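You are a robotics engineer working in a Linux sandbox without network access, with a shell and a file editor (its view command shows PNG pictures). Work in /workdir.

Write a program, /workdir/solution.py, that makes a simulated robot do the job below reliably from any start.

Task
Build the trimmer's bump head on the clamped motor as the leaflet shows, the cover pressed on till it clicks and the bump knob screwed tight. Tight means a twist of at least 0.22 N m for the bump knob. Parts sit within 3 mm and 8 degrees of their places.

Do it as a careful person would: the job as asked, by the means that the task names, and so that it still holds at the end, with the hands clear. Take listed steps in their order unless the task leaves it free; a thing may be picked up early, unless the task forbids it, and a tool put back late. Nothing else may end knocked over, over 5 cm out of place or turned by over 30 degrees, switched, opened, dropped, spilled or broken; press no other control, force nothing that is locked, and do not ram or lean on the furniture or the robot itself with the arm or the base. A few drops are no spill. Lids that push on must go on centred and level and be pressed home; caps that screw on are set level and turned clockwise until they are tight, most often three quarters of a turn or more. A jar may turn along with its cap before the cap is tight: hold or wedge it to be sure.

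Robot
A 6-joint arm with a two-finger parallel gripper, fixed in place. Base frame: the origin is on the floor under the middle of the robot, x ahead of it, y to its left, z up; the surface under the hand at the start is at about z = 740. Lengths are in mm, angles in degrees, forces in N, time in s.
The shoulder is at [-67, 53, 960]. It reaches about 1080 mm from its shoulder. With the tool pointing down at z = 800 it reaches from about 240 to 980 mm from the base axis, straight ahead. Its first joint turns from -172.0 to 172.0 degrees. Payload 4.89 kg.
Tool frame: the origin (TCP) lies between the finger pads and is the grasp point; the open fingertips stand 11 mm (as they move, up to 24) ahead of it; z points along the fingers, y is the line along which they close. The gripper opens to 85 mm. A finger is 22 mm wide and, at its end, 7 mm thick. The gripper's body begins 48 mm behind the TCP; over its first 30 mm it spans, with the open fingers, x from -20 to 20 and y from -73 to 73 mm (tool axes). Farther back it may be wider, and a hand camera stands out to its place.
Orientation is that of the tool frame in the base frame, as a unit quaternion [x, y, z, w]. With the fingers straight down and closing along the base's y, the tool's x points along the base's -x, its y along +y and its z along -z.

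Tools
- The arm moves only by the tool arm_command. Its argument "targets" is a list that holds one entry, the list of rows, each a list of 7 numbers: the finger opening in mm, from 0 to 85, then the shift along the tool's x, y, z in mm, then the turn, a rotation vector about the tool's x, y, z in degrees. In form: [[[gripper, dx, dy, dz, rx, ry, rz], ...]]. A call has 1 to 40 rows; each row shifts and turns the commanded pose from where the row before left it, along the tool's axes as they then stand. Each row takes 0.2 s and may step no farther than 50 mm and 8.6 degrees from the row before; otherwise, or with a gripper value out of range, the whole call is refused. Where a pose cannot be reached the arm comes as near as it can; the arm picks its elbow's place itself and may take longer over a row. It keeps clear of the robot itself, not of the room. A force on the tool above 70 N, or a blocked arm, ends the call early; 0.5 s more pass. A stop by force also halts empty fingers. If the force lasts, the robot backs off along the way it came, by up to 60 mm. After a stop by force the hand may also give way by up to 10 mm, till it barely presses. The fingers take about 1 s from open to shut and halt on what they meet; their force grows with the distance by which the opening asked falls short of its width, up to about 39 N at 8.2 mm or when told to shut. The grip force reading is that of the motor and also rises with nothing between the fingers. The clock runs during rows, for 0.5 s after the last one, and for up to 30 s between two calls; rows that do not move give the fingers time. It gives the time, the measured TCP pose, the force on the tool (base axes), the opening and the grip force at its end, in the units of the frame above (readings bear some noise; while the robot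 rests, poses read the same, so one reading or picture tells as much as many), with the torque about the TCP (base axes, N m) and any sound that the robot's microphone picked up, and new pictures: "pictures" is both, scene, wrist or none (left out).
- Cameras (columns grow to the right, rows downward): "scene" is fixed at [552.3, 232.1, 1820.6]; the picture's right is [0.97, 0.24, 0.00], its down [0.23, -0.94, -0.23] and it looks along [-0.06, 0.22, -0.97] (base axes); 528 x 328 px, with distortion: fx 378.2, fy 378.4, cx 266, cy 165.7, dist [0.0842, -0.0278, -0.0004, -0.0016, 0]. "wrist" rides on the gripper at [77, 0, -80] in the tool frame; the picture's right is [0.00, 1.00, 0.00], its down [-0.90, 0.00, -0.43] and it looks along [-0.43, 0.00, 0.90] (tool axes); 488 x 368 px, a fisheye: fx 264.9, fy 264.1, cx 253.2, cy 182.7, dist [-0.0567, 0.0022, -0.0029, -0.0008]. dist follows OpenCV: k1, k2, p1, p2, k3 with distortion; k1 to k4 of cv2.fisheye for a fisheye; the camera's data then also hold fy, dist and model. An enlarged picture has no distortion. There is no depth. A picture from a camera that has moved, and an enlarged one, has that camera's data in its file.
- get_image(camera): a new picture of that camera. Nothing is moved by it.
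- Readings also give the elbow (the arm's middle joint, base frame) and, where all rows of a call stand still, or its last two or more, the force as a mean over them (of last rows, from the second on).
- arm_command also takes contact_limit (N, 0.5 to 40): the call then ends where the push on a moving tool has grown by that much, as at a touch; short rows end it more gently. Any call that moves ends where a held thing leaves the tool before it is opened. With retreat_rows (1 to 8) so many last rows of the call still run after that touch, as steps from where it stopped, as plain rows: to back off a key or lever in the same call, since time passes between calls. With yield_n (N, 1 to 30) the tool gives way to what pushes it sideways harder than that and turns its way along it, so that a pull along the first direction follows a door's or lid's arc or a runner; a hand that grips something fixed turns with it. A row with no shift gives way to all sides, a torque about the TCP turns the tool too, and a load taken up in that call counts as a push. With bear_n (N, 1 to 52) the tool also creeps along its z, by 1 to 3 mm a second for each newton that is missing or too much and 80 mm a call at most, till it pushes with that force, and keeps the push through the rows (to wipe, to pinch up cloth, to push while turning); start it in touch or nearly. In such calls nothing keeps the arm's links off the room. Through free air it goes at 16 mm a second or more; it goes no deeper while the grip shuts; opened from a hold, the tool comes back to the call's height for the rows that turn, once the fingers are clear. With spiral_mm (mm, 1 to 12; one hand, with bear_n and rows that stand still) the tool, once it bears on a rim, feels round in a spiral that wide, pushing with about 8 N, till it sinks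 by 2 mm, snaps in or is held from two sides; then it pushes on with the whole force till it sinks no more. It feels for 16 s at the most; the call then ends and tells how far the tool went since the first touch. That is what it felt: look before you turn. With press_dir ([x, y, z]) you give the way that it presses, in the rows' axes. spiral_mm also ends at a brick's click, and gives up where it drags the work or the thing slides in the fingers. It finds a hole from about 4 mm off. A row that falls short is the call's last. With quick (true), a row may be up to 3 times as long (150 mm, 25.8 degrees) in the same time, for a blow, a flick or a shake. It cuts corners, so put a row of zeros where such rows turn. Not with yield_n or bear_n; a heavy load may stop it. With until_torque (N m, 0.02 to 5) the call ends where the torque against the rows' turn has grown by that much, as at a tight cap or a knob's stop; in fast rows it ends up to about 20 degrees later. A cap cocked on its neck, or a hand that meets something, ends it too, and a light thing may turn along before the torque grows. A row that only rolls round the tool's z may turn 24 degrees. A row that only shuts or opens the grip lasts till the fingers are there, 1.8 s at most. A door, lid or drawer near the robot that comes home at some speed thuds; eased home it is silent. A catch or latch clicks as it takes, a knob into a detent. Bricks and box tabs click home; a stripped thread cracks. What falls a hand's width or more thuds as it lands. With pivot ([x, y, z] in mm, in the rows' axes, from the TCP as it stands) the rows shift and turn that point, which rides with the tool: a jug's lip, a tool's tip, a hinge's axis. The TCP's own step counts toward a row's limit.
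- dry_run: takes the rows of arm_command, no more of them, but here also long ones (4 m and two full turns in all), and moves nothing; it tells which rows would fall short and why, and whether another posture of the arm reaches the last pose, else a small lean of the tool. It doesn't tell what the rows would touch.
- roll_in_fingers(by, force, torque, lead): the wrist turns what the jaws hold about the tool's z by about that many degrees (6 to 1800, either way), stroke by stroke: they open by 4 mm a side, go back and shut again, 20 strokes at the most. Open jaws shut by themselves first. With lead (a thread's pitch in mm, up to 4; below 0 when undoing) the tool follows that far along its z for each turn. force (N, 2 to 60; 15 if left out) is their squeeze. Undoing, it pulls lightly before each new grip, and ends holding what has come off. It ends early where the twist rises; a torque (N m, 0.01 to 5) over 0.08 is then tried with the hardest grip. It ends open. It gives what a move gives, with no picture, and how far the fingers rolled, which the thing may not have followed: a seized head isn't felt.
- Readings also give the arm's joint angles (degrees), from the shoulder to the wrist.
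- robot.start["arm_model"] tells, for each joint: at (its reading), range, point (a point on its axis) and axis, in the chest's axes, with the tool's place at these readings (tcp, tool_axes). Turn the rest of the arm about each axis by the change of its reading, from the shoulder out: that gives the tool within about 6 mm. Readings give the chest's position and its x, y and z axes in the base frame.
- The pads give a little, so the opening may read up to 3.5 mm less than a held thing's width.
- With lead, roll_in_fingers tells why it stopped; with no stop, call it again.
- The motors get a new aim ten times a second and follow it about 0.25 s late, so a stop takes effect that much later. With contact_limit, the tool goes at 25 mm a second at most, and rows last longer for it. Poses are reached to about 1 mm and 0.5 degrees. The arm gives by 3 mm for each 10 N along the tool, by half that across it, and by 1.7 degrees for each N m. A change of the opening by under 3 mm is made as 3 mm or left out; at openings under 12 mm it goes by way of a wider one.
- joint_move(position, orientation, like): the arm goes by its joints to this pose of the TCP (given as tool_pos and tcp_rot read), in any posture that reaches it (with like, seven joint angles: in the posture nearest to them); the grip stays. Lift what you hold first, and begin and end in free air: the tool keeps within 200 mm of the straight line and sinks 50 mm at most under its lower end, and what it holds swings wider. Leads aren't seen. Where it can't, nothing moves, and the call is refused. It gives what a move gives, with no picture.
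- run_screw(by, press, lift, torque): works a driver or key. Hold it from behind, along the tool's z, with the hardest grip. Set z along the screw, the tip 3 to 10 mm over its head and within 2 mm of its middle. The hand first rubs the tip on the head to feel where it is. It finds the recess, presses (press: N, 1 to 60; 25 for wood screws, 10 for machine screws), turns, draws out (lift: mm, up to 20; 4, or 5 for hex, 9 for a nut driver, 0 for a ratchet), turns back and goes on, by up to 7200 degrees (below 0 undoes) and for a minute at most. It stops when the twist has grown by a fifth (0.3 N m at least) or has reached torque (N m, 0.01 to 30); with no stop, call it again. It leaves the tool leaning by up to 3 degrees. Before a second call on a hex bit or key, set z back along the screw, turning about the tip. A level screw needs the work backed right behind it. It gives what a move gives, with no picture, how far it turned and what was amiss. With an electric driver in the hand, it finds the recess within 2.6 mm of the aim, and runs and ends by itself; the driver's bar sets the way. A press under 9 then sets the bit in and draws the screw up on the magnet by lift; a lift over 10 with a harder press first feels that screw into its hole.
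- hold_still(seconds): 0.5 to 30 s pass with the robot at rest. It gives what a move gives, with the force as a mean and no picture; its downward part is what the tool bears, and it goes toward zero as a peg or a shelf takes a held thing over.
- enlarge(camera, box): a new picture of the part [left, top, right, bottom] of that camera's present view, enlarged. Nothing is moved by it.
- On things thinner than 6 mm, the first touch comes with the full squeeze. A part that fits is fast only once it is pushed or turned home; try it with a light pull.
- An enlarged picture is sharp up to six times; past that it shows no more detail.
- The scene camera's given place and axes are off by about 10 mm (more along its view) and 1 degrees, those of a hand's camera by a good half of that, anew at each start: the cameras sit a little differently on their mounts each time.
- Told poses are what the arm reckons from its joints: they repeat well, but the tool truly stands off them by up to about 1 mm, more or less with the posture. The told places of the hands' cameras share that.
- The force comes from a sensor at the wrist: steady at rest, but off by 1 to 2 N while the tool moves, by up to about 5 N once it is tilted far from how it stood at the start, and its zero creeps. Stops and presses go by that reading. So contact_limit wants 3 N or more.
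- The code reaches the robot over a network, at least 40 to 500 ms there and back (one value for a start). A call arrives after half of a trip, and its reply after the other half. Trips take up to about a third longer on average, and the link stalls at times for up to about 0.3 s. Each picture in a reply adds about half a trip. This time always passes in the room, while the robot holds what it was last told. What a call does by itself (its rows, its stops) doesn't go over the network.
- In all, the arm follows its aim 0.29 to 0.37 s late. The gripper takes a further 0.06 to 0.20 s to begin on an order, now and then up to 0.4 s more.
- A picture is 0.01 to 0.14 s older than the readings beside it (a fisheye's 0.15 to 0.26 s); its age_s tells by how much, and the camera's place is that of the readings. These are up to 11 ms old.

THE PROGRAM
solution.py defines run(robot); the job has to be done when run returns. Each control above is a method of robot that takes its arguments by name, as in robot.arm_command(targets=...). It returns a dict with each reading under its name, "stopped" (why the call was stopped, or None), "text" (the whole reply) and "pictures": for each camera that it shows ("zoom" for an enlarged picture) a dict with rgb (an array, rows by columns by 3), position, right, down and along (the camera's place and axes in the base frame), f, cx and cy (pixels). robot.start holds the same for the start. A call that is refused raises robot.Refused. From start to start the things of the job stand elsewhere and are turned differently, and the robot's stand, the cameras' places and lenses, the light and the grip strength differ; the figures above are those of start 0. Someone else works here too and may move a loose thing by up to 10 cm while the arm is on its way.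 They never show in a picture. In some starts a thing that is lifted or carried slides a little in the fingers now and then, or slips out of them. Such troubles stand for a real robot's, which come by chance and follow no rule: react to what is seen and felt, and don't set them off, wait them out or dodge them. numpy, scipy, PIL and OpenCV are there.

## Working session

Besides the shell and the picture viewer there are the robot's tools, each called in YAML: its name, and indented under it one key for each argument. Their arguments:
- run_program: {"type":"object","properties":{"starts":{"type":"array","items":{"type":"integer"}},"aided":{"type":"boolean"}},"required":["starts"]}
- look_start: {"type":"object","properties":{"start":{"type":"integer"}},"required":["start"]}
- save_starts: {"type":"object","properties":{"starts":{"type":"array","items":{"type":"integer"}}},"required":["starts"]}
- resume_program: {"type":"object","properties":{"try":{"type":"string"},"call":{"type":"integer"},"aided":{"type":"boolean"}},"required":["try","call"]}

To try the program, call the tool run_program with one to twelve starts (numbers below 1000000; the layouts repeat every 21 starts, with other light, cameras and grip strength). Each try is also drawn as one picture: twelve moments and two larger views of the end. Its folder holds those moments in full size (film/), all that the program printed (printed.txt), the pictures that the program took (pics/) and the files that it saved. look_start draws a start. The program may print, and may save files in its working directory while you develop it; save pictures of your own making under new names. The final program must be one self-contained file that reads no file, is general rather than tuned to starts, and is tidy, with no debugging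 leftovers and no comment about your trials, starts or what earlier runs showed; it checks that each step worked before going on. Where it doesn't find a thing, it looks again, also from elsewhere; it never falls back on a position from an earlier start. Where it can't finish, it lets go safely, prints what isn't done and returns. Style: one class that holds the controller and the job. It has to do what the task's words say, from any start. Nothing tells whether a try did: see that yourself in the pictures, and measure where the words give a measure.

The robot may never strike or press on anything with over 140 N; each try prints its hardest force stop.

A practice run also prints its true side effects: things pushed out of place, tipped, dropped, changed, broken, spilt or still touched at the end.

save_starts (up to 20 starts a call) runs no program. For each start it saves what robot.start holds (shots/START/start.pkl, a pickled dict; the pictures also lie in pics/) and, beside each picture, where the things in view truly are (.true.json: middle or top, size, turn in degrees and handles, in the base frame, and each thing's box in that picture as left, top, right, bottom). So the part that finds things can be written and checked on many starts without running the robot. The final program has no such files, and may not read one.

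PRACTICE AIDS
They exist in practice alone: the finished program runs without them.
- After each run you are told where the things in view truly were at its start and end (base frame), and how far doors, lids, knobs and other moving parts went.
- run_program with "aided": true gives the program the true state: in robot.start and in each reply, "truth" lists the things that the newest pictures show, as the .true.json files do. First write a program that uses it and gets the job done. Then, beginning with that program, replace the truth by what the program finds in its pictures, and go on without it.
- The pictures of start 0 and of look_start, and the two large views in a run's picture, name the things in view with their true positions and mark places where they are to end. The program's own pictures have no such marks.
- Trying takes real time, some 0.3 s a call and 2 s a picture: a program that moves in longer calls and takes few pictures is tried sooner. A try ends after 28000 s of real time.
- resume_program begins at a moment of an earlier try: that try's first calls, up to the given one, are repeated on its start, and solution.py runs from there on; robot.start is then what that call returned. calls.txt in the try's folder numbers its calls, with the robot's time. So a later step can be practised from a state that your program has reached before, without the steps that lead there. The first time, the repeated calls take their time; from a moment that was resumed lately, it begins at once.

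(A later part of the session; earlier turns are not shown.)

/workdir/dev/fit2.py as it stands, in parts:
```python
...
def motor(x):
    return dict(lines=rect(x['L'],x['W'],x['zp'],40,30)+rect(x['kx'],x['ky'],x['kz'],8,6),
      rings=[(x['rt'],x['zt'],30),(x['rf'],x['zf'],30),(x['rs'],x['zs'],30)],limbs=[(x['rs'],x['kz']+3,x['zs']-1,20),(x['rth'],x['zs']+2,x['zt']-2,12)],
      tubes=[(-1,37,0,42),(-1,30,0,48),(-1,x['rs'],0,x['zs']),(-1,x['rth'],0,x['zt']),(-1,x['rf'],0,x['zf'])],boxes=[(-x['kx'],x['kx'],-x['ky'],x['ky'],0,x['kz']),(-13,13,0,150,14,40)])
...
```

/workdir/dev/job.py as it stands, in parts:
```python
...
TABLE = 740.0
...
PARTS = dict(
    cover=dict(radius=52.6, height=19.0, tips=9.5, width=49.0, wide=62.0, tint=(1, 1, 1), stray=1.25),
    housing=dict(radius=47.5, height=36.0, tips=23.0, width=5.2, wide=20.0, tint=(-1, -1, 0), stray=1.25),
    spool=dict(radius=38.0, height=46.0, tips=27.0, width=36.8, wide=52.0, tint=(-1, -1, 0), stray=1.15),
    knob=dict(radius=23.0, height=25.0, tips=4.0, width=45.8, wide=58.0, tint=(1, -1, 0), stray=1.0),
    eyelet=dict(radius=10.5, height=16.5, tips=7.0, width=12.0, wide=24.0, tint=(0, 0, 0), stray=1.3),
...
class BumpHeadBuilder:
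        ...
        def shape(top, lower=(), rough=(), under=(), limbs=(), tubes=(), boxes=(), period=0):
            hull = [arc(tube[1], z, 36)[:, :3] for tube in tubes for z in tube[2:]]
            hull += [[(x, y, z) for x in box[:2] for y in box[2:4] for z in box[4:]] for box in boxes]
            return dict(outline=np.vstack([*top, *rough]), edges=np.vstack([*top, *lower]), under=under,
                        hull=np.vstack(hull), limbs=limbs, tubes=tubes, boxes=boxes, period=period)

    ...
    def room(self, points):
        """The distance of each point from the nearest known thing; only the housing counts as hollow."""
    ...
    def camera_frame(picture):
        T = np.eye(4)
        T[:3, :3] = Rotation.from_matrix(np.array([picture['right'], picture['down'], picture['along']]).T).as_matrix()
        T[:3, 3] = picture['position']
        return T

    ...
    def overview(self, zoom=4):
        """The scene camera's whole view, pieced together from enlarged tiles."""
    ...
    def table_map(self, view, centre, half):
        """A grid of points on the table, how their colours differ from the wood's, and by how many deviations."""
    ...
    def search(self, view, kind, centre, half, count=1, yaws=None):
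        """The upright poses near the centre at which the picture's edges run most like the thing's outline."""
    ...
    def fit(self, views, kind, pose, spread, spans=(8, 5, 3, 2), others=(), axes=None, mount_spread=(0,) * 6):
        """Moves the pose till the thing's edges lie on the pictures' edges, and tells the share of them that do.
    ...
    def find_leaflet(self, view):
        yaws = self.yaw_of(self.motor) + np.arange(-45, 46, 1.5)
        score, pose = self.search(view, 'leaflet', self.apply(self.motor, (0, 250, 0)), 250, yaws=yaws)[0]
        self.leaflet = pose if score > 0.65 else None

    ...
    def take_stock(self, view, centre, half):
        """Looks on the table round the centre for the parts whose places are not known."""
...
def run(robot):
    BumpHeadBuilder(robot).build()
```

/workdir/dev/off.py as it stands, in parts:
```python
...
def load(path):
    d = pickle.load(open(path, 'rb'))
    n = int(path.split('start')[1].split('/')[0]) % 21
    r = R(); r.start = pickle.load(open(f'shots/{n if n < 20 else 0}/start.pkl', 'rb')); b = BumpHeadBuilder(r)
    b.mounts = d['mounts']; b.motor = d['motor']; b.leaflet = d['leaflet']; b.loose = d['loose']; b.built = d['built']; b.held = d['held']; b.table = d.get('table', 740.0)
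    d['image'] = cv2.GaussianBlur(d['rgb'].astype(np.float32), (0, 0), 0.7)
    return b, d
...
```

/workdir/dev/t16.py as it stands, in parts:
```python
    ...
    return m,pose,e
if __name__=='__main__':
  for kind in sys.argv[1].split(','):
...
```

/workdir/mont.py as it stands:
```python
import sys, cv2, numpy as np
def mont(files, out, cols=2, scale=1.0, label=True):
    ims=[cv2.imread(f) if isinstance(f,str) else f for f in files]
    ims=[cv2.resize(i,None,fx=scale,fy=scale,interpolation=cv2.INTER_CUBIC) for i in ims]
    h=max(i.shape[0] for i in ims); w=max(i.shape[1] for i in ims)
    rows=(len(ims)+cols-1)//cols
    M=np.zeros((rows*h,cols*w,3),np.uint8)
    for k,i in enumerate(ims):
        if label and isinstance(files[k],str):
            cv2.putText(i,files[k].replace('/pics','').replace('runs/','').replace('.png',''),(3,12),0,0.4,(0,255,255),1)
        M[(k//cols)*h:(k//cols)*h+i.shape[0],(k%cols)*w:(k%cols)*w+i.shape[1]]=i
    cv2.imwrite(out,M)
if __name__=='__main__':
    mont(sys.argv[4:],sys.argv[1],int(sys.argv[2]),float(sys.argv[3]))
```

run_program:
  starts: [157,158,159,160,161,162,163,164,165,166,167,168]
  aided: false

```text
start 157: the program ran to its end; ended at 964 s after 468 calls; force stops 0; side effects: none; picture: runs/042_start157/film.png
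truly, at the start (base frame, mm): spool housing middle [385.0, 431.0, 758.0], turned -166.0 degrees; line eyelet middle [449.0, 698.0, 748.0], turned -56.0 degrees; line eyelet middle [698.0, 582.0, 748.0], turned 66.0 degrees; coil spring middle [434.0, 616.0, 751.0], turned 156.0 degrees; thrust collar middle [563.0, 638.0, 744.0], turned -127.0 degrees; wound spool middle [677.0, 431.0, 763.0], turned 125.0 degrees; housing cover middle [302.0, 712.0, 749.0], turned 72.0 degrees; bump knob middle [778.0, 260.0, 753.0], turned -44.0 degrees
truly, at the end (base frame, mm): housing cover middle [513.0, 513.0, 830.0], turned 39.0 degrees; bump knob middle [513.0, 513.0, 853.0], turned -49.0 degrees; leaflet middle [732.0, 790.0, 873.0], turned -57.0 degrees
Trouble with the knob: the part slipped out of the fingers.

start 158: the program ran to its end; ended at 735 s after 366 calls; force stops 0; side effects: none; picture: runs/042_start158/film.png
truly, at the start (base frame, mm): spool housing middle [505.0, 637.0, 758.0], turned 172.0 degrees; line eyelet middle [756.0, 608.0, 748.0], turned -150.0 degrees; line eyelet middle [595.0, 414.0, 748.0], turned -41.0 degrees; coil spring middle [838.0, 237.0, 751.0], turned 122.0 degrees; thrust collar middle [592.0, 507.0, 744.0], turned 125.0 degrees; wound spool middle [818.0, 359.0, 763.0], turned -120.0 degrees; housing cover middle [414.0, 822.0, 749.0], turned -19.0 degrees; bump knob middle [766.0, 481.0, 753.0], turned 36.0 degrees
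truly, at the end (base frame, mm): spool housing middle [654.0, 584.0, 808.0], turned 133.0 degrees; housing cover middle [654.0, 584.0, 830.0], turned -41.0 degrees; bump knob middle [654.0, 583.0, 853.0], turned 41.0 degrees; leaflet middle [925.0, 747.0, 873.0], turned -31.0 degrees

start 159: the program ran to its end; ended at 721 s after 381 calls; force stops 0; side effects: none; picture: runs/042_start159/film.png
truly, at the start (base frame, mm): spool housing middle [375.0, 431.0, 758.0], turned -20.0 degrees; line eyelet middle [295.0, 743.0, 748.0], turned 32.0 degrees; line eyelet middle [319.0, 786.0, 748.0], turned 54.0 degrees; coil spring middle [374.0, 784.0, 751.0], turned -62.0 degrees; thrust collar middle [626.0, 618.0, 744.0], turned -152.0 degrees; wound spool middle [751.0, 500.0, 763.0], turned 178.0 degrees; housing cover middle [102.0, 853.0, 749.0], turned -46.0 degrees; bump knob middle [629.0, 683.0, 753.0], turned 51.0 degrees
truly, at the end (base frame, mm): spool housing middle [400.0, 625.0, 808.0], turned -1.0 degrees; line eyelet middle [355.0, 626.0, 810.0], turned -2.0 degrees; housing cover middle [400.0, 625.0, 830.0], turned -72.0 degrees; bump knob middle [400.0, 625.0, 853.0], turned 53.0 degrees; leaflet middle [443.0, 948.0, 873.0], turned -5.0 degrees

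start 160: the program ran to its end; ended at 642 s after 334 calls; force stops 0; side effects: none; picture: runs/042_start160/film.png
truly, at the start (base frame, mm): spool housing middle [470.0, 675.0, 758.0], turned -52.0 degrees; line eyelet middle [615.0, 612.0, 748.0], turned 33.0 degrees; line eyelet middle [705.0, 388.0, 748.0], turned -170.0 degrees; coil spring middle [577.0, 646.0, 751.0], turned 150.0 degrees; thrust collar middle [455.0, 471.0, 744.0], turned -43.0 degrees; wound spool middle [805.0, 224.0, 763.0], turned -28.0 degrees; housing cover middle [298.0, 571.0, 749.0], turned -3.0 degrees; bump knob middle [792.0, 411.0, 753.0], turned -89.0 degrees
truly, at the end (base frame, mm): housing cover middle [583.0, 513.0, 830.0], turned -21.0 degrees; bump knob middle [583.0, 513.0, 853.0], turned -82.0 degrees; leaflet middle [775.0, 785.0, 873.0], turned -55.0 degrees

start 161: the program ran to its end; ended at 662 s after 350 calls; force stops 0; side effects: none; picture: runs/042_start161/film.png
truly, at the start (base frame, mm): spool housing middle [503.0, 323.0, 758.0], turned 130.0 degrees; line eyelet middle [743.0, 316.0, 748.0], turned 100.0 degrees; line eyelet middle [650.0, 207.0, 748.0], turned -165.0 degrees; coil spring middle [873.0, 287.0, 751.0], turned -20.0 degrees; thrust collar middle [988.0, 296.0, 744.0], turned -156.0 degrees; wound spool middle [791.0, 179.0, 763.0], turned -40.0 degrees; housing cover middle [520.0, 522.0, 749.0], turned -107.0 degrees; bump knob middle [932.0, 125.0, 753.0], turned -16.0 degrees; trimmer harness box middle [354.0, 849.0, 770.0], turned -41.0 degrees
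truly, at the end (base frame, mm): spool housing middle [655.0, 371.0, 808.0], turned 135.0 degrees; line eyelet middle [688.0, 339.0, 810.0], turned 135.0 degrees; housing cover middle [655.0, 371.0, 830.0], turned -124.0 degrees; bump knob middle [654.0, 371.0, 853.0], turned 18.0 degrees; leaflet middle [812.0, 617.0, 873.0], turned -54.0 degrees

start 162: the program ran to its end; ended at 737 s after 373 calls; force stops 0; side effects: none; picture: runs/042_start162/film.png
truly, at the start (base frame, mm): spool housing middle [598.0, 722.0, 758.0], turned -49.0 degrees; line eyelet middle [709.0, 655.0, 748.0], turned -142.0 degrees; line eyelet middle [459.0, 490.0, 748.0], turned 123.0 degrees; coil spring middle [517.0, 555.0, 751.0], turned -57.0 degrees; thrust collar middle [667.0, 325.0, 744.0], turned -96.0 degrees; wound spool middle [833.0, 369.0, 763.0], turned -58.0 degrees; housing cover middle [382.0, 668.0, 749.0], turned -143.0 degrees; bump knob middle [804.0, 247.0, 753.0], turned 68.0 degrees
truly, at the end (base frame, mm): housing cover middle [654.0, 513.0, 830.0], turned -161.0 degrees; bump knob middle [654.0, 513.0, 853.0], turned 85.0 degrees; leaflet middle [864.0, 769.0, 873.0], turned -48.0 degrees
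Trouble with the spool: the part slipped out of the fingers.

start 163: the program ran to its end; ended at 738 s after 341 calls; force stops 0; side effects: none; picture: runs/042_start163/film.png
truly, at the start (base frame, mm): spool housing middle [443.0, 485.0, 758.0], turned 147.0 degrees; line eyelet middle [409.0, 669.0, 748.0], turned 40.0 degrees; line eyelet middle [607.0, 387.0, 748.0], turned 66.0 degrees; coil spring middle [616.0, 326.0, 751.0], turned -29.0 degrees; thrust collar middle [913.0, 303.0, 744.0], turned 165.0 degrees; wound spool middle [824.0, 472.0, 763.0], turned 72.0 degrees; housing cover middle [490.0, 769.0, 749.0], turned -150.0 degrees; bump knob middle [849.0, 337.0, 753.0], turned 79.0 degrees
truly, at the end (base frame, mm): housing cover middle [689.0, 478.0, 830.0], turned -176.0 degrees; bump knob middle [689.0, 477.0, 853.0], turned 82.0 degrees; leaflet middle [907.0, 736.0, 873.0], turned -63.0 degrees

start 164: the program ran to its end; ended at 689 s after 328 calls; force stops 0; side effects: none; picture: runs/042_start164/film.png
truly, at the start (base frame, mm): spool housing middle [477.0, 403.0, 758.0], turned 142.0 degrees; line eyelet middle [738.0, 480.0, 748.0], turned -120.0 degrees; line eyelet middle [523.0, 669.0, 748.0], turned -122.0 degrees; coil spring middle [569.0, 703.0, 751.0], turned -53.0 degrees; thrust collar middle [380.0, 548.0, 744.0], turned -4.0 degrees; wound spool middle [674.0, 408.0, 763.0], turned -174.0 degrees; housing cover middle [337.0, 794.0, 749.0], turned -153.0 degrees; bump knob middle [817.0, 363.0, 753.0], turned 130.0 degrees
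truly, at the end (base frame, mm): housing cover middle [548.0, 548.0, 830.0], turned -178.0 degrees; bump knob middle [548.0, 548.0, 853.0], turned 131.0 degrees; leaflet middle [839.0, 694.0, 873.0], turned -38.0 degrees

start 165: the program ran to its end; ended at 755 s after 325 calls; force stops 0; side effects: none; picture: runs/042_start165/film.png
truly, at the start (base frame, mm): spool housing middle [477.0, 407.0, 758.0], turned 112.0 degrees; line eyelet middle [616.0, 556.0, 748.0], turned -79.0 degrees; line eyelet middle [555.0, 500.0, 748.0], turned -17.0 degrees; coil spring middle [567.0, 342.0, 751.0], turned -92.0 degrees; thrust collar middle [622.0, 642.0, 744.0], turned -65.0 degrees; wound spool middle [832.0, 360.0, 763.0], turned 29.0 degrees; housing cover middle [479.0, 699.0, 749.0], turned 87.0 degrees; bump knob middle [785.0, 484.0, 753.0], turned 136.0 degrees
truly, at the end (base frame, mm): spool housing middle [654.0, 442.0, 808.0], turned 130.0 degrees; housing cover middle [654.0, 442.0, 830.0], turned 72.0 degrees; bump knob middle [654.0, 442.0, 853.0], turned -158.0 degrees; leaflet middle [927.0, 597.0, 873.0], turned -39.0 degrees

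start 166: the program ran to its end; ended at 753 s after 366 calls; force stops 0; side effects: none; picture: runs/042_start166/film.png
truly, at the start (base frame, mm): spool housing middle [362.0, 546.0, 758.0], turned -56.0 degrees; line eyelet middle [752.0, 580.0, 748.0], turned 126.0 degrees; line eyelet middle [517.0, 566.0, 748.0], turned -115.0 degrees; coil spring middle [775.0, 232.0, 751.0], turned 83.0 degrees; thrust collar middle [458.0, 515.0, 744.0], turned -143.0 degrees; wound spool middle [881.0, 405.0, 763.0], turned 81.0 degrees; housing cover middle [537.0, 785.0, 749.0], turned 63.0 degrees; bump knob middle [650.0, 349.0, 753.0], turned -113.0 degrees
truly, at the end (base frame, mm): spool housing middle [619.0, 478.0, 808.0], turned -45.0 degrees; line eyelet middle [587.0, 511.0, 810.0], turned 135.0 degrees; housing cover middle [619.0, 478.0, 830.0], turned 51.0 degrees; bump knob middle [619.0, 478.0, 853.0], turned -111.0 degrees; leaflet middle [913.0, 628.0, 873.0], turned -40.0 degrees
Trouble with the collar: the part slipped out of the fingers.

start 167: the program ran to its end; ended at 916 s after 447 calls; force stops 0; side effects: none; picture: runs/042_start167/film.png
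truly, at the start (base frame, mm): spool housing middle [414.0, 473.0, 758.0], turned 48.0 degrees; line eyelet middle [583.0, 375.0, 748.0], turned -118.0 degrees; line eyelet middle [714.0, 538.0, 748.0], turned -54.0 degrees; coil spring middle [920.0, 328.0, 751.0], turned 18.0 degrees; thrust collar middle [793.0, 345.0, 744.0], turned -96.0 degrees; wound spool middle [844.0, 90.0, 763.0], turned -88.0 degrees; housing cover middle [590.0, 596.0, 749.0], turned -53.0 degrees; bump knob middle [877.0, 208.0, 753.0], turned 102.0 degrees
truly, at the end (base frame, mm): spool housing middle [690.0, 407.0, 808.0], turned -45.0 degrees; housing cover middle [690.0, 407.0, 830.0], turned -69.0 degrees; bump knob middle [689.0, 407.0, 853.0], turned 111.0 degrees; leaflet middle [949.0, 607.0, 873.0], turned -64.0 degrees
Trouble with the housing: the part slipped out of the fingers.
Trouble with the eyelet: the part slipped out of the fingers.
Trouble with the spring: the part slipped out of the fingers.

start 168: the program ran to its end; ended at 851 s after 351 calls; force stops 0; side effects: none; picture: runs/042_start168/film.png
truly, at the start (base frame, mm): spool housing middle [518.0, 340.0, 758.0], turned 101.0 degrees; line eyelet middle [601.0, 570.0, 748.0], turned -22.0 degrees; line eyelet middle [600.0, 731.0, 748.0], turned -60.0 degrees; coil spring middle [512.0, 564.0, 751.0], turned -55.0 degrees; thrust collar middle [557.0, 581.0, 744.0], turned 113.0 degrees; wound spool middle [889.0, 241.0, 763.0], turned 128.0 degrees; housing cover middle [468.0, 658.0, 749.0], turned -74.0 degrees; bump knob middle [718.0, 309.0, 753.0], turned 120.0 degrees
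truly, at the end (base frame, mm): spool housing middle [655.0, 442.0, 808.0], turned 135.0 degrees; housing cover middle [655.0, 442.0, 830.0], turned -97.0 degrees; bump knob middle [654.0, 442.0, 853.0], turned 52.0 degrees; leaflet middle [800.0, 733.0, 873.0], turned -45.0 degrees
```

```bash
cd /workdir; cat dev/insp.py; python3 dev/insp.py 042
```

```text
import sys,glob,json,numpy as np,cv2
sys.path.insert(0,'/workdir')
from mont import mont
run=sys.argv[1]; out=[]
for p in sorted(glob.glob('runs/%s_start*'%run)):
    calls=[l.split() for l in open(p+'/calls.txt') if l[0].isdigit()]
    n=[int(c[0]) for c in calls if c[-1]=='enlarge']
    files=sorted(glob.glob(p+'/pics/*_zoom.json'),key=lambda f:int(f.split('/')[-1].split('_')[0]))
    J=[json.load(open(f)) for f in files]
    last=np.array(J[-1]['position'])
    # inspection views: camera about where the last one was, only lower
    sel=[f for f,j in zip(files[34:],J[34:]) if np.hypot(*(np.array(j['position'])-last)[:2])<8 and np.dot(j['along'],J[-1]['along'])>0.9995 and -60<j['position'][2]-last[2]<2]
    print(p,len(sel))
    for f in sel[-5:]:
        im=cv2.imread(f.replace('.json','.png')); im=(255*(cv2.resize(im,(200,200))/255)**0.7).astype(np.uint8)
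        cv2.putText(im,p.split('start')[1],(3,14),0,0.5,(0,255,255)); out.append(im)
mont(out,'v/insp.png',10,0.8)
runs/042_start157 6
runs/042_start158 6
runs/042_start159 8
runs/042_start160 6
runs/042_start161 8
runs/042_start162 6
runs/042_start163 6
runs/042_start164 6
runs/042_start165 6
runs/042_start166 6
runs/042_start167 6
runs/042_start168 6
```

View /workdir/v/insp.png

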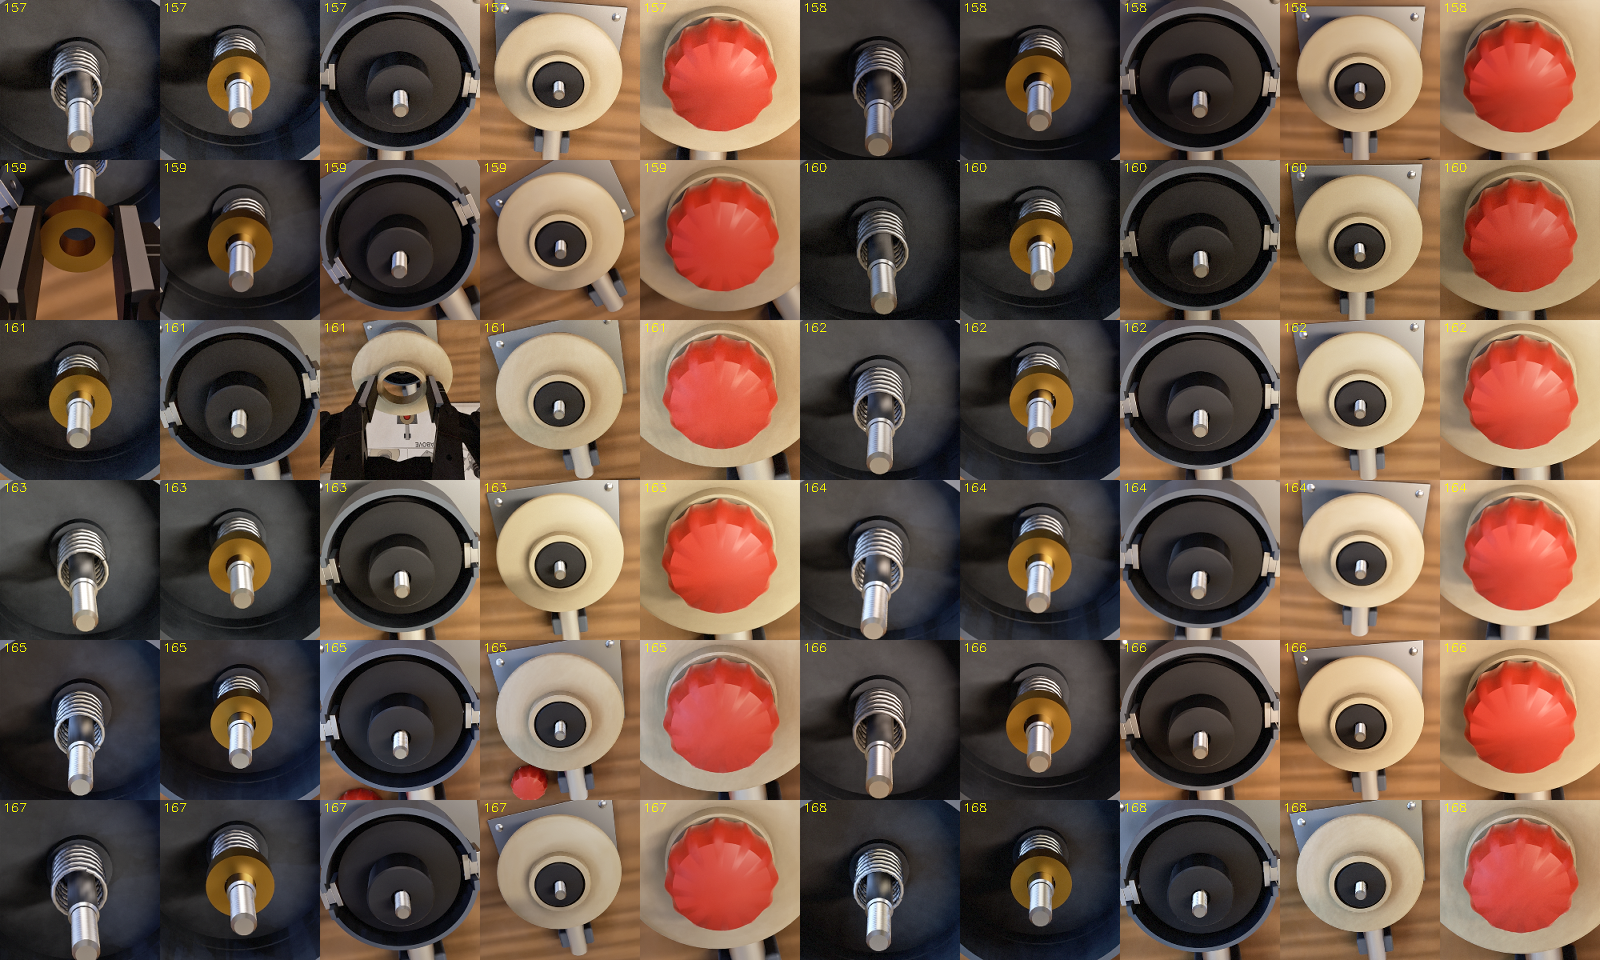

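run_program:
  starts: [169,170,171,172,173,174,175,176,177,178,179,180]
  aided: false

```text
start 169: the program ran to its end; ended at 731 s after 344 calls; force stops 0; side effects: none; picture: runs/043_start169/film.png
truly, at the start (base frame, mm): spool housing middle [466.0, 641.0, 758.0], turned -51.0 degrees; line eyelet middle [722.0, 692.0, 748.0], turned 74.0 degrees; line eyelet middle [664.0, 392.0, 748.0], turned -75.0 degrees; coil spring middle [493.0, 472.0, 751.0], turned 148.0 degrees; thrust collar middle [619.0, 409.0, 744.0], turned 145.0 degrees; wound spool middle [884.0, 299.0, 763.0], turned -168.0 degrees; housing cover middle [310.0, 710.0, 749.0], turned 60.0 degrees; bump knob middle [848.0, 455.0, 753.0], turned -41.0 degrees
truly, at the end (base frame, mm): housing cover middle [618.0, 548.0, 830.0], turned 35.0 degrees; bump knob middle [619.0, 548.0, 853.0], turned -52.0 degrees; leaflet middle [866.0, 803.0, 873.0], turned -35.0 degrees

start 170: the program ran to its end; ended at 635 s after 317 calls; force stops 0; side effects: none; picture: runs/043_start170/film.png
truly, at the start (base frame, mm): spool housing middle [553.0, 590.0, 758.0], turned -31.0 degrees; line eyelet middle [804.0, 367.0, 748.0], turned 127.0 degrees; line eyelet middle [842.0, 499.0, 748.0], turned -98.0 degrees; coil spring middle [673.0, 375.0, 751.0], turned -128.0 degrees; thrust collar middle [702.0, 592.0, 744.0], turned -145.0 degrees; wound spool middle [725.0, 209.0, 763.0], turned -133.0 degrees; housing cover middle [420.0, 692.0, 749.0], turned 156.0 degrees; bump knob middle [827.0, 297.0, 753.0], turned 97.0 degrees
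truly, at the end (base frame, mm): housing cover middle [689.0, 478.0, 830.0], turned 125.0 degrees; bump knob middle [689.0, 477.0, 853.0], turned 111.0 degrees; leaflet middle [968.0, 705.0, 873.0], turned -50.0 degrees

start 171: the program ran to its end; ended at 684 s after 328 calls; force stops 0; side effects: none; picture: runs/043_start171/film.png
truly, at the start (base frame, mm): spool housing middle [466.0, 467.0, 758.0], turned -151.0 degrees; line eyelet middle [498.0, 332.0, 748.0], turned -72.0 degrees; line eyelet middle [663.0, 553.0, 748.0], turned -68.0 degrees; coil spring middle [989.0, 238.0, 751.0], turned 27.0 degrees; thrust collar middle [926.0, 325.0, 744.0], turned -25.0 degrees; wound spool middle [705.0, 160.0, 763.0], turned -155.0 degrees; housing cover middle [394.0, 704.0, 749.0], turned -139.0 degrees; bump knob middle [603.0, 352.0, 753.0], turned -127.0 degrees
truly, at the end (base frame, mm): spool housing middle [655.0, 442.0, 808.0], turned 134.0 degrees; housing cover middle [655.0, 442.0, 830.0], turned 173.0 degrees; bump knob middle [654.0, 442.0, 853.0], turned -129.0 degrees; leaflet middle [790.0, 774.0, 873.0], turned -55.0 degrees

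start 172: the program ran to its end; ended at 758 s after 353 calls; force stops 0; side effects: none; picture: runs/043_start172/film.png
truly, at the start (base frame, mm): spool housing middle [486.0, 277.0, 758.0], turned -27.0 degrees; line eyelet middle [617.0, 568.0, 748.0], turned -163.0 degrees; line eyelet middle [623.0, 496.0, 748.0], turned -63.0 degrees; coil spring middle [588.0, 234.0, 751.0], turned 166.0 degrees; thrust collar middle [781.0, 390.0, 744.0], turned 54.0 degrees; wound spool middle [696.0, 124.0, 763.0], turned -168.0 degrees; housing cover middle [498.0, 525.0, 749.0], turned 154.0 degrees; bump knob middle [951.0, 262.0, 753.0], turned 78.0 degrees
truly, at the end (base frame, mm): housing cover middle [655.0, 371.0, 830.0], turned 138.0 degrees; bump knob middle [654.0, 371.0, 853.0], turned 81.0 degrees; leaflet middle [868.0, 646.0, 873.0], turned -47.0 degrees

start 173: the program ran to its end; ended at 639 s after 330 calls; force stops 0; side effects: none; picture: runs/043_start173/film.png
truly, at the start (base frame, mm): spool housing middle [504.0, 465.0, 758.0], turned -52.0 degrees; line eyelet middle [569.0, 669.0, 748.0], turned -138.0 degrees; line eyelet middle [533.0, 609.0, 748.0], turned 12.0 degrees; coil spring middle [728.0, 500.0, 751.0], turned 163.0 degrees; thrust collar middle [765.0, 327.0, 744.0], turned -111.0 degrees; wound spool middle [629.0, 350.0, 763.0], turned 71.0 degrees; housing cover middle [385.0, 730.0, 749.0], turned -54.0 degrees; bump knob middle [694.0, 418.0, 753.0], turned 148.0 degrees
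truly, at the end (base frame, mm): spool housing middle [619.0, 548.0, 808.0], turned -44.0 degrees; housing cover middle [619.0, 548.0, 830.0], turned -71.0 degrees; bump knob middle [619.0, 548.0, 853.0], turned 130.0 degrees; leaflet middle [893.0, 675.0, 873.0], turned -54.0 degrees

start 174: the program ran to its end; ended at 757 s after 397 calls; force stops 0; side effects: none; picture: runs/043_start174/film.png
truly, at the start (base frame, mm): spool housing middle [560.0, -421.0, 758.0], turned -22.0 degrees; line eyelet middle [745.0, -533.0, 748.0], turned -46.0 degrees; line eyelet middle [653.0, -509.0, 748.0], turned 88.0 degrees; coil spring middle [294.0, -574.0, 751.0], turned -28.0 degrees; thrust collar middle [493.0, -636.0, 744.0], turned -56.0 degrees; wound spool middle [444.0, -342.0, 763.0], turned 15.0 degrees; housing cover middle [582.0, -223.0, 749.0], turned 136.0 degrees; bump knob middle [383.0, -633.0, 753.0], turned 150.0 degrees
truly, at the end (base frame, mm): housing cover middle [442.0, -513.0, 830.0], turned 104.0 degrees; bump knob middle [442.0, -513.0, 853.0], turned 144.0 degrees; leaflet middle [609.0, -786.0, 873.0], turned -137.0 degrees
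Trouble with the spring: the part slipped out of the fingers.
Trouble with the cover: the part slipped out of the fingers.
Trouble with the knob: the part slipped out of the fingers.
Trouble with the knob: the part slipped out of the fingers.

start 175: the program ran to its end; ended at 663 s after 331 calls; force stops 0; side effects: none; picture: runs/043_start175/film.png
truly, at the start (base frame, mm): spool housing middle [475.0, 490.0, 758.0], turned -4.0 degrees; line eyelet middle [615.0, 685.0, 748.0], turned 127.0 degrees; line eyelet middle [668.0, 640.0, 748.0], turned 60.0 degrees; coil spring middle [865.0, 318.0, 751.0], turned -55.0 degrees; thrust collar middle [623.0, 352.0, 744.0], turned -178.0 degrees; wound spool middle [859.0, 498.0, 763.0], turned -41.0 degrees; housing cover middle [552.0, 752.0, 749.0], turned 147.0 degrees; bump knob middle [652.0, 273.0, 753.0], turned 45.0 degrees
truly, at the end (base frame, mm): housing cover middle [655.0, 513.0, 830.0], turned 137.0 degrees; bump knob middle [654.0, 513.0, 853.0], turned -52.0 degrees; leaflet middle [906.0, 737.0, 873.0], turned -35.0 degrees

start 176: the program ran to its end; ended at 630 s after 324 calls; force stops 0; side effects: none; picture: runs/043_start176/film.png
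truly, at the start (base frame, mm): spool housing middle [572.0, 637.0, 758.0], turned -32.0 degrees; line eyelet middle [633.0, 419.0, 748.0], turned 76.0 degrees; line eyelet middle [817.0, 530.0, 748.0], turned -169.0 degrees; coil spring middle [650.0, 596.0, 751.0], turned -43.0 degrees; thrust collar middle [846.0, 350.0, 744.0], turned -23.0 degrees; wound spool middle [744.0, 621.0, 763.0], turned -160.0 degrees; housing cover middle [415.0, 678.0, 749.0], turned -143.0 degrees; bump knob middle [755.0, 240.0, 753.0], turned 149.0 degrees
truly, at the end (base frame, mm): housing cover middle [689.0, 478.0, 830.0], turned -168.0 degrees; bump knob middle [689.0, 477.0, 853.0], turned 141.0 degrees; leaflet middle [958.0, 715.0, 873.0], turned -45.0 degrees

start 177: the program ran to its end; ended at 1521 s after 679 calls; force stops 0; side effects: none; picture: runs/043_start177/film.png
truly, at the start (base frame, mm): spool housing middle [450.0, 383.0, 758.0], turned -139.0 degrees; line eyelet middle [540.0, 792.0, 748.0], turned -177.0 degrees; line eyelet middle [565.0, 395.0, 748.0], turned 76.0 degrees; coil spring middle [703.0, 463.0, 751.0], turned 92.0 degrees; thrust collar middle [577.0, 275.0, 744.0], turned -175.0 degrees; wound spool middle [763.0, 557.0, 763.0], turned 58.0 degrees; housing cover middle [290.0, 646.0, 749.0], turned 81.0 degrees; bump knob middle [835.0, 180.0, 753.0], turned 135.0 degrees
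truly, at the end (base frame, mm): housing cover middle [584.0, 513.0, 830.0], turned 57.0 degrees; bump knob middle [583.0, 513.0, 853.0], turned 158.0 degrees; leaflet middle [845.0, 760.0, 873.0], turned -41.0 degrees

start 178: the program ran to its end; ended at 763 s after 347 calls; force stops 0; side effects: none; picture: runs/043_start178/film.png
truly, at the start (base frame, mm): spool housing middle [385.0, 431.0, 758.0], turned -166.0 degrees; line eyelet middle [449.0, 698.0, 748.0], turned -56.0 degrees; line eyelet middle [698.0, 582.0, 748.0], turned 66.0 degrees; coil spring middle [434.0, 616.0, 751.0], turned 156.0 degrees; thrust collar middle [563.0, 638.0, 744.0], turned -127.0 degrees; wound spool middle [677.0, 431.0, 763.0], turned 125.0 degrees; housing cover middle [302.0, 712.0, 749.0], turned 72.0 degrees; bump knob middle [778.0, 260.0, 753.0], turned -44.0 degrees
truly, at the end (base frame, mm): housing cover middle [513.0, 512.0, 830.0], turned 45.0 degrees; bump knob middle [513.0, 513.0, 853.0], turned -17.0 degrees; leaflet middle [732.0, 790.0, 873.0], turned -57.0 degrees
Trouble with the spool: the part slipped out of the fingers.

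start 179: the program ran to its end; ended at 712 s after 354 calls; force stops 0; side effects: none; picture: runs/043_start179/film.png
truly, at the start (base frame, mm): spool housing middle [505.0, 637.0, 758.0], turned 172.0 degrees; line eyelet middle [756.0, 608.0, 748.0], turned -150.0 degrees; line eyelet middle [595.0, 414.0, 748.0], turned -41.0 degrees; coil spring middle [838.0, 237.0, 751.0], turned 122.0 degrees; thrust collar middle [592.0, 507.0, 744.0], turned 125.0 degrees; wound spool middle [818.0, 359.0, 763.0], turned -120.0 degrees; housing cover middle [414.0, 822.0, 749.0], turned -19.0 degrees; bump knob middle [766.0, 481.0, 753.0], turned 36.0 degrees
truly, at the end (base frame, mm): housing cover middle [655.0, 583.0, 830.0], turned -45.0 degrees; bump knob middle [654.0, 583.0, 853.0], turned 38.0 degrees; leaflet middle [925.0, 747.0, 873.0], turned -31.0 degrees

start 180: the program ran to its end; ended at 802 s after 331 calls; force stops 0; side effects: none; picture: runs/043_start180/film.png
truly, at the start (base frame, mm): spool housing middle [375.0, 431.0, 758.0], turned -20.0 degrees; line eyelet middle [295.0, 743.0, 748.0], turned 32.0 degrees; line eyelet middle [319.0, 786.0, 748.0], turned 54.0 degrees; coil spring middle [374.0, 784.0, 751.0], turned -62.0 degrees; thrust collar middle [626.0, 618.0, 744.0], turned -152.0 degrees; wound spool middle [751.0, 500.0, 763.0], turned 178.0 degrees; housing cover middle [102.0, 853.0, 749.0], turned -46.0 degrees; bump knob middle [629.0, 683.0, 753.0], turned 51.0 degrees
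truly, at the end (base frame, mm): spool housing middle [401.0, 626.0, 808.0], turned 0.0 degrees; housing cover middle [401.0, 626.0, 830.0], turned -74.0 degrees; bump knob middle [400.0, 625.0, 853.0], turned 56.0 degrees; leaflet middle [443.0, 948.0, 873.0], turned -5.0 degrees
Trouble with the spool: the part slipped out of the fingers.
```

```bash
cd /workdir; python3 - <<'E'
import cv2,numpy as np,glob,json
fs=sorted(glob.glob('runs/043_start177/pics/*_zoom.png'),key=lambda f:int(f.split('/')[-1].split('_')[0]))[35:]
print(len(fs))
fs=fs[:140]
ims=[]
for f in fs:
    im=(255*(cv2.resize(cv2.imread(f),(130,130),interpolation=cv2.INTER_AREA)/255)**0.75).astype(np.uint8); cv2.putText(im,f.split('/')[-1][:3],(2,12),0,0.45,(255,255,0),1); ims.append(im)
ims+=[0*ims[0]]*(-len(ims)%14)
cv2.imwrite('v/k.png',np.vstack([np.hstack(ims[i:i+14]) for i in range(0,len(ims),14)]))
E
python3 dev/insp.py 043 | tr '\n' ' '
```

```text
295
runs/043_start169 6 runs/043_start170 6 runs/043_start171 6 runs/043_start172 6 runs/043_start173 6 runs/043_start174 7 runs/043_start175 6 runs/043_start176 6 runs/043_start177 6 runs/043_start178 6 runs/043_start179 6 runs/043_start180 6 
```

View /workdir/v/k.png

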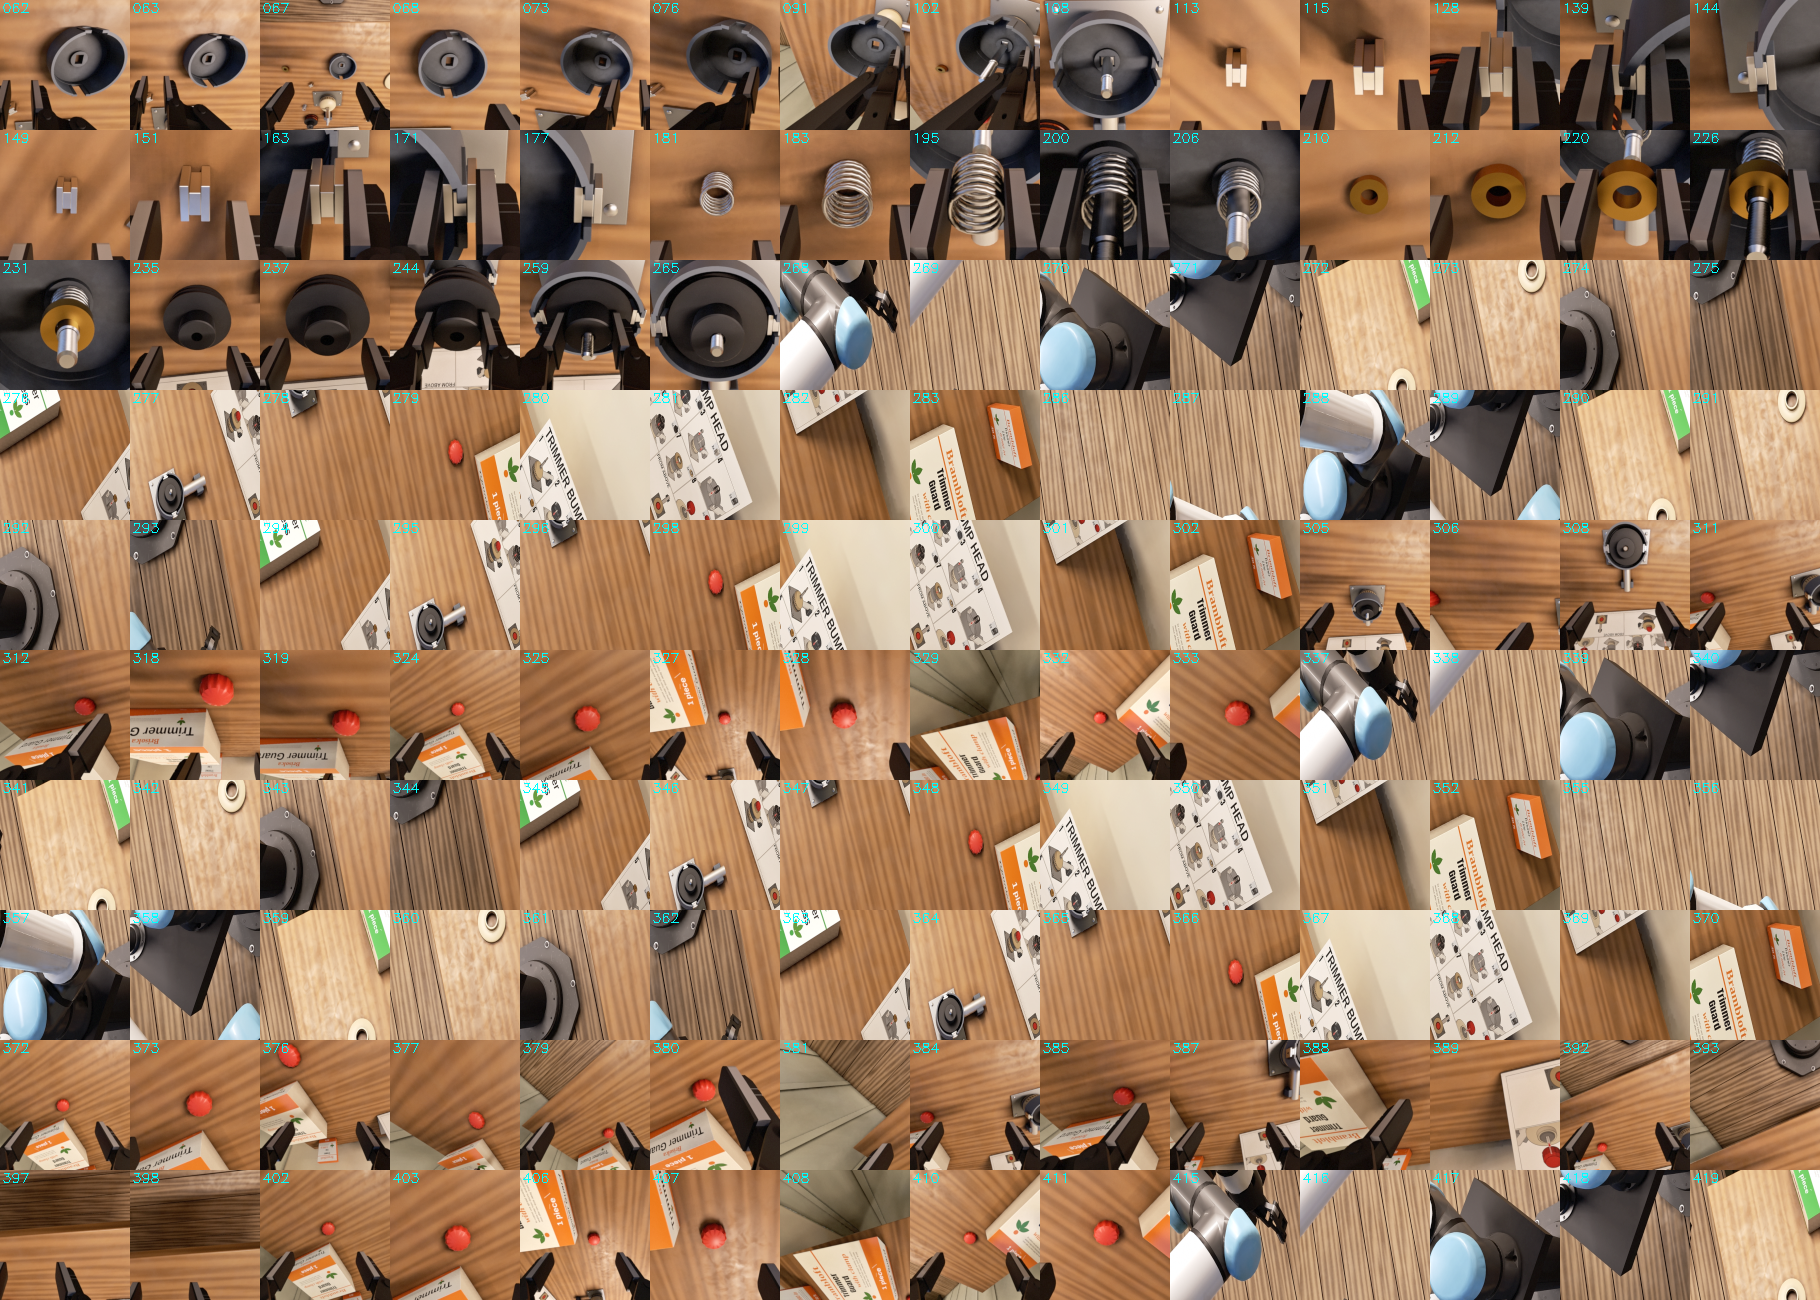

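View /workdir/v/insp.png

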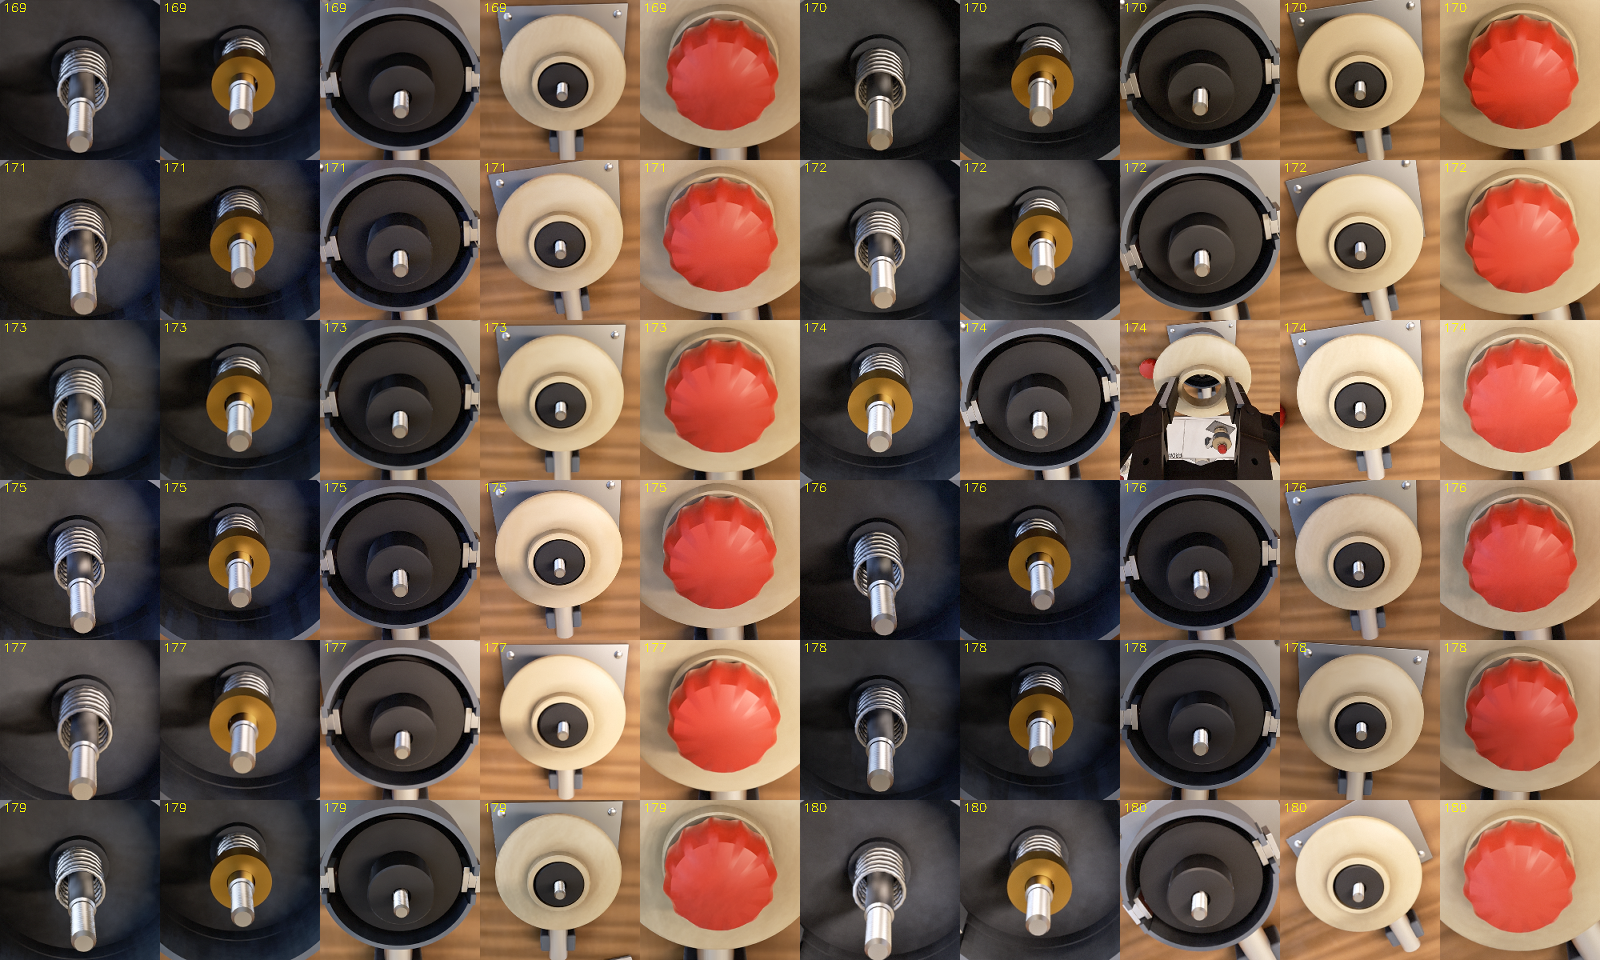

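```bash
cd /workdir; cat > dev/t46.py <<'E'
from t16 import *
import json,os
class Replay:
    """Serves the saved pictures of a try in order."""
    def __init__(s,run):
        s.run=run; s.files=sorted(glob.glob(run+'/pics/*_zoom.json'),key=lambda f:int(f.split('/')[-1].split('_')[0])); s.i=0
        n=int(run.split('start')[1])%21
        s.start=pickle.load(open(f'shots/{n if n<20 else 0}/start.pkl','rb'))
        for cam in ('scene','wrist'):
            s.start['pictures'][cam]=s.pic(run+'/pics/000_%s.json'%cam)
    def pic(s,f):
        d=json.load(open(f)); d['rgb']=cv2.imread(f.replace('.json','.png'))[...,::-1].copy(); return d
    def enlarge(s,camera,box):
        s.i+=1; return dict(pictures=dict(zoom=s.pic(s.files[s.i-1])))
def first_view(run):
    r=Replay(run); b=BumpHeadBuilder(r); view=b.overview()
    eye=b.camera_frame(r.start['pictures']['scene']); middle=eye[:3,3]+eye[:3,2]*(TABLE-eye[2,3])/eye[2,2]
    score,pose=b.search(view,'motor',middle,450)[0]
    b.motor,q=b.fit([view],'motor',pose,(3,3,0,0,0,4)); b.find_leaflet(view)
    return b,view
if __name__=='__main__':
    b,view=first_view('runs/043_start177')
    b.take_stock(view,b.motor[:3,3],500)
    print(b.motor[:3,3],[(p['kind'],p['pose'][:2,3].round().tolist()) for p in b.loose])
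    points,odd,strange=b.table_map(view,b.motor[:3,3],600)
    for kind in ('cover','knob'):
      for score,pose in b.search(view,kind,b.motor[:3,3],500,5):
        size=PARTS[kind]; away=np.hypot(*np.moveaxis(points[...,:2]-pose[:2,3],2,0))-size['radius']; body,ring=(away<0)&(strange>5),(away>10)&(away<22)
        around=strange[ring][b.room(points[ring])>6]
        print(kind,'%.2f'%score,'q %.2f'%b.fit([view],kind,pose,(2,2,0,0,0,4),(3,2,2))[1],pose[:2,3].round(),'body %.2f'%(body.sum()/(away<0).sum()),'ring %.2f'%np.mean((around>0)&(around<7)),np.median(odd[away<0],axis=0).round(2))
    im=cv2.resize(view['image'][...,::-1],None,fx=0.5,fy=0.5).astype(np.uint8)
    s=cv2.resize(np.uint8(np.clip(strange*20,0,255))[::-1],(im.shape[0],)*2)
    cv2.imwrite('v/k.png',np.hstack([im,np.dstack([s]*3)]))
E
export OMP_NUM_THREADS=1 OPENBLAS_NUM_THREADS=1; python3 dev/t46.py
```

```text
[569.9 521.6 740. ] [('housing', [440.0, 391.0]), ('spool', [746.0, 568.0]), ('knob', [277.0, 649.0]), ('eyelet', [553.0, 405.0]), ('eyelet', [522.0, 799.0]), ('collar', [567.0, 287.0]), ('spring', [689.0, 476.0])]
cover 0.92 q 0.93 [277. 649.] body 0.43 ring 1.00 [0.1 0.3 0.4]
cover 0.64 q 0.32 [440. 392.] body 0.98 ring 1.00 [-0.7 -0.5 -0.1]
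cover 0.59 q 0.36 [755. 574.] body 0.73 ring 1.00 [-1.1 -0.8 -0.4]
cover 0.58 q 0.31 [847. 939.] body 1.00 ring 0.00 [0.4 0.8 1.4]
cover 0.56 q 0.41 [877. 772.] body 1.00 ring 0.00 [0.4 0.8 1.2]
knob 0.97 q 0.88 [276. 649.] body 0.58 ring 1.00 [-0.2 -0.2 -0.1]
knob 0.79 q 0.61 [284. 645.] body 0.46 ring 0.92 [-0.1 -0.1  0. ]
knob 0.77 q 0.92 [823. 197.] body 1.00 ring 0.99 [ 0.3 -0.6 -0.3]
knob 0.75 q 0.58 [846. 937.] body 1.00 ring 0.00 [-0.1  0.1  0.6]
knob 0.74 q 0.61 [750. 574.] body 1.00 ring 0.62 [-1.2 -0.9 -0.4]
```

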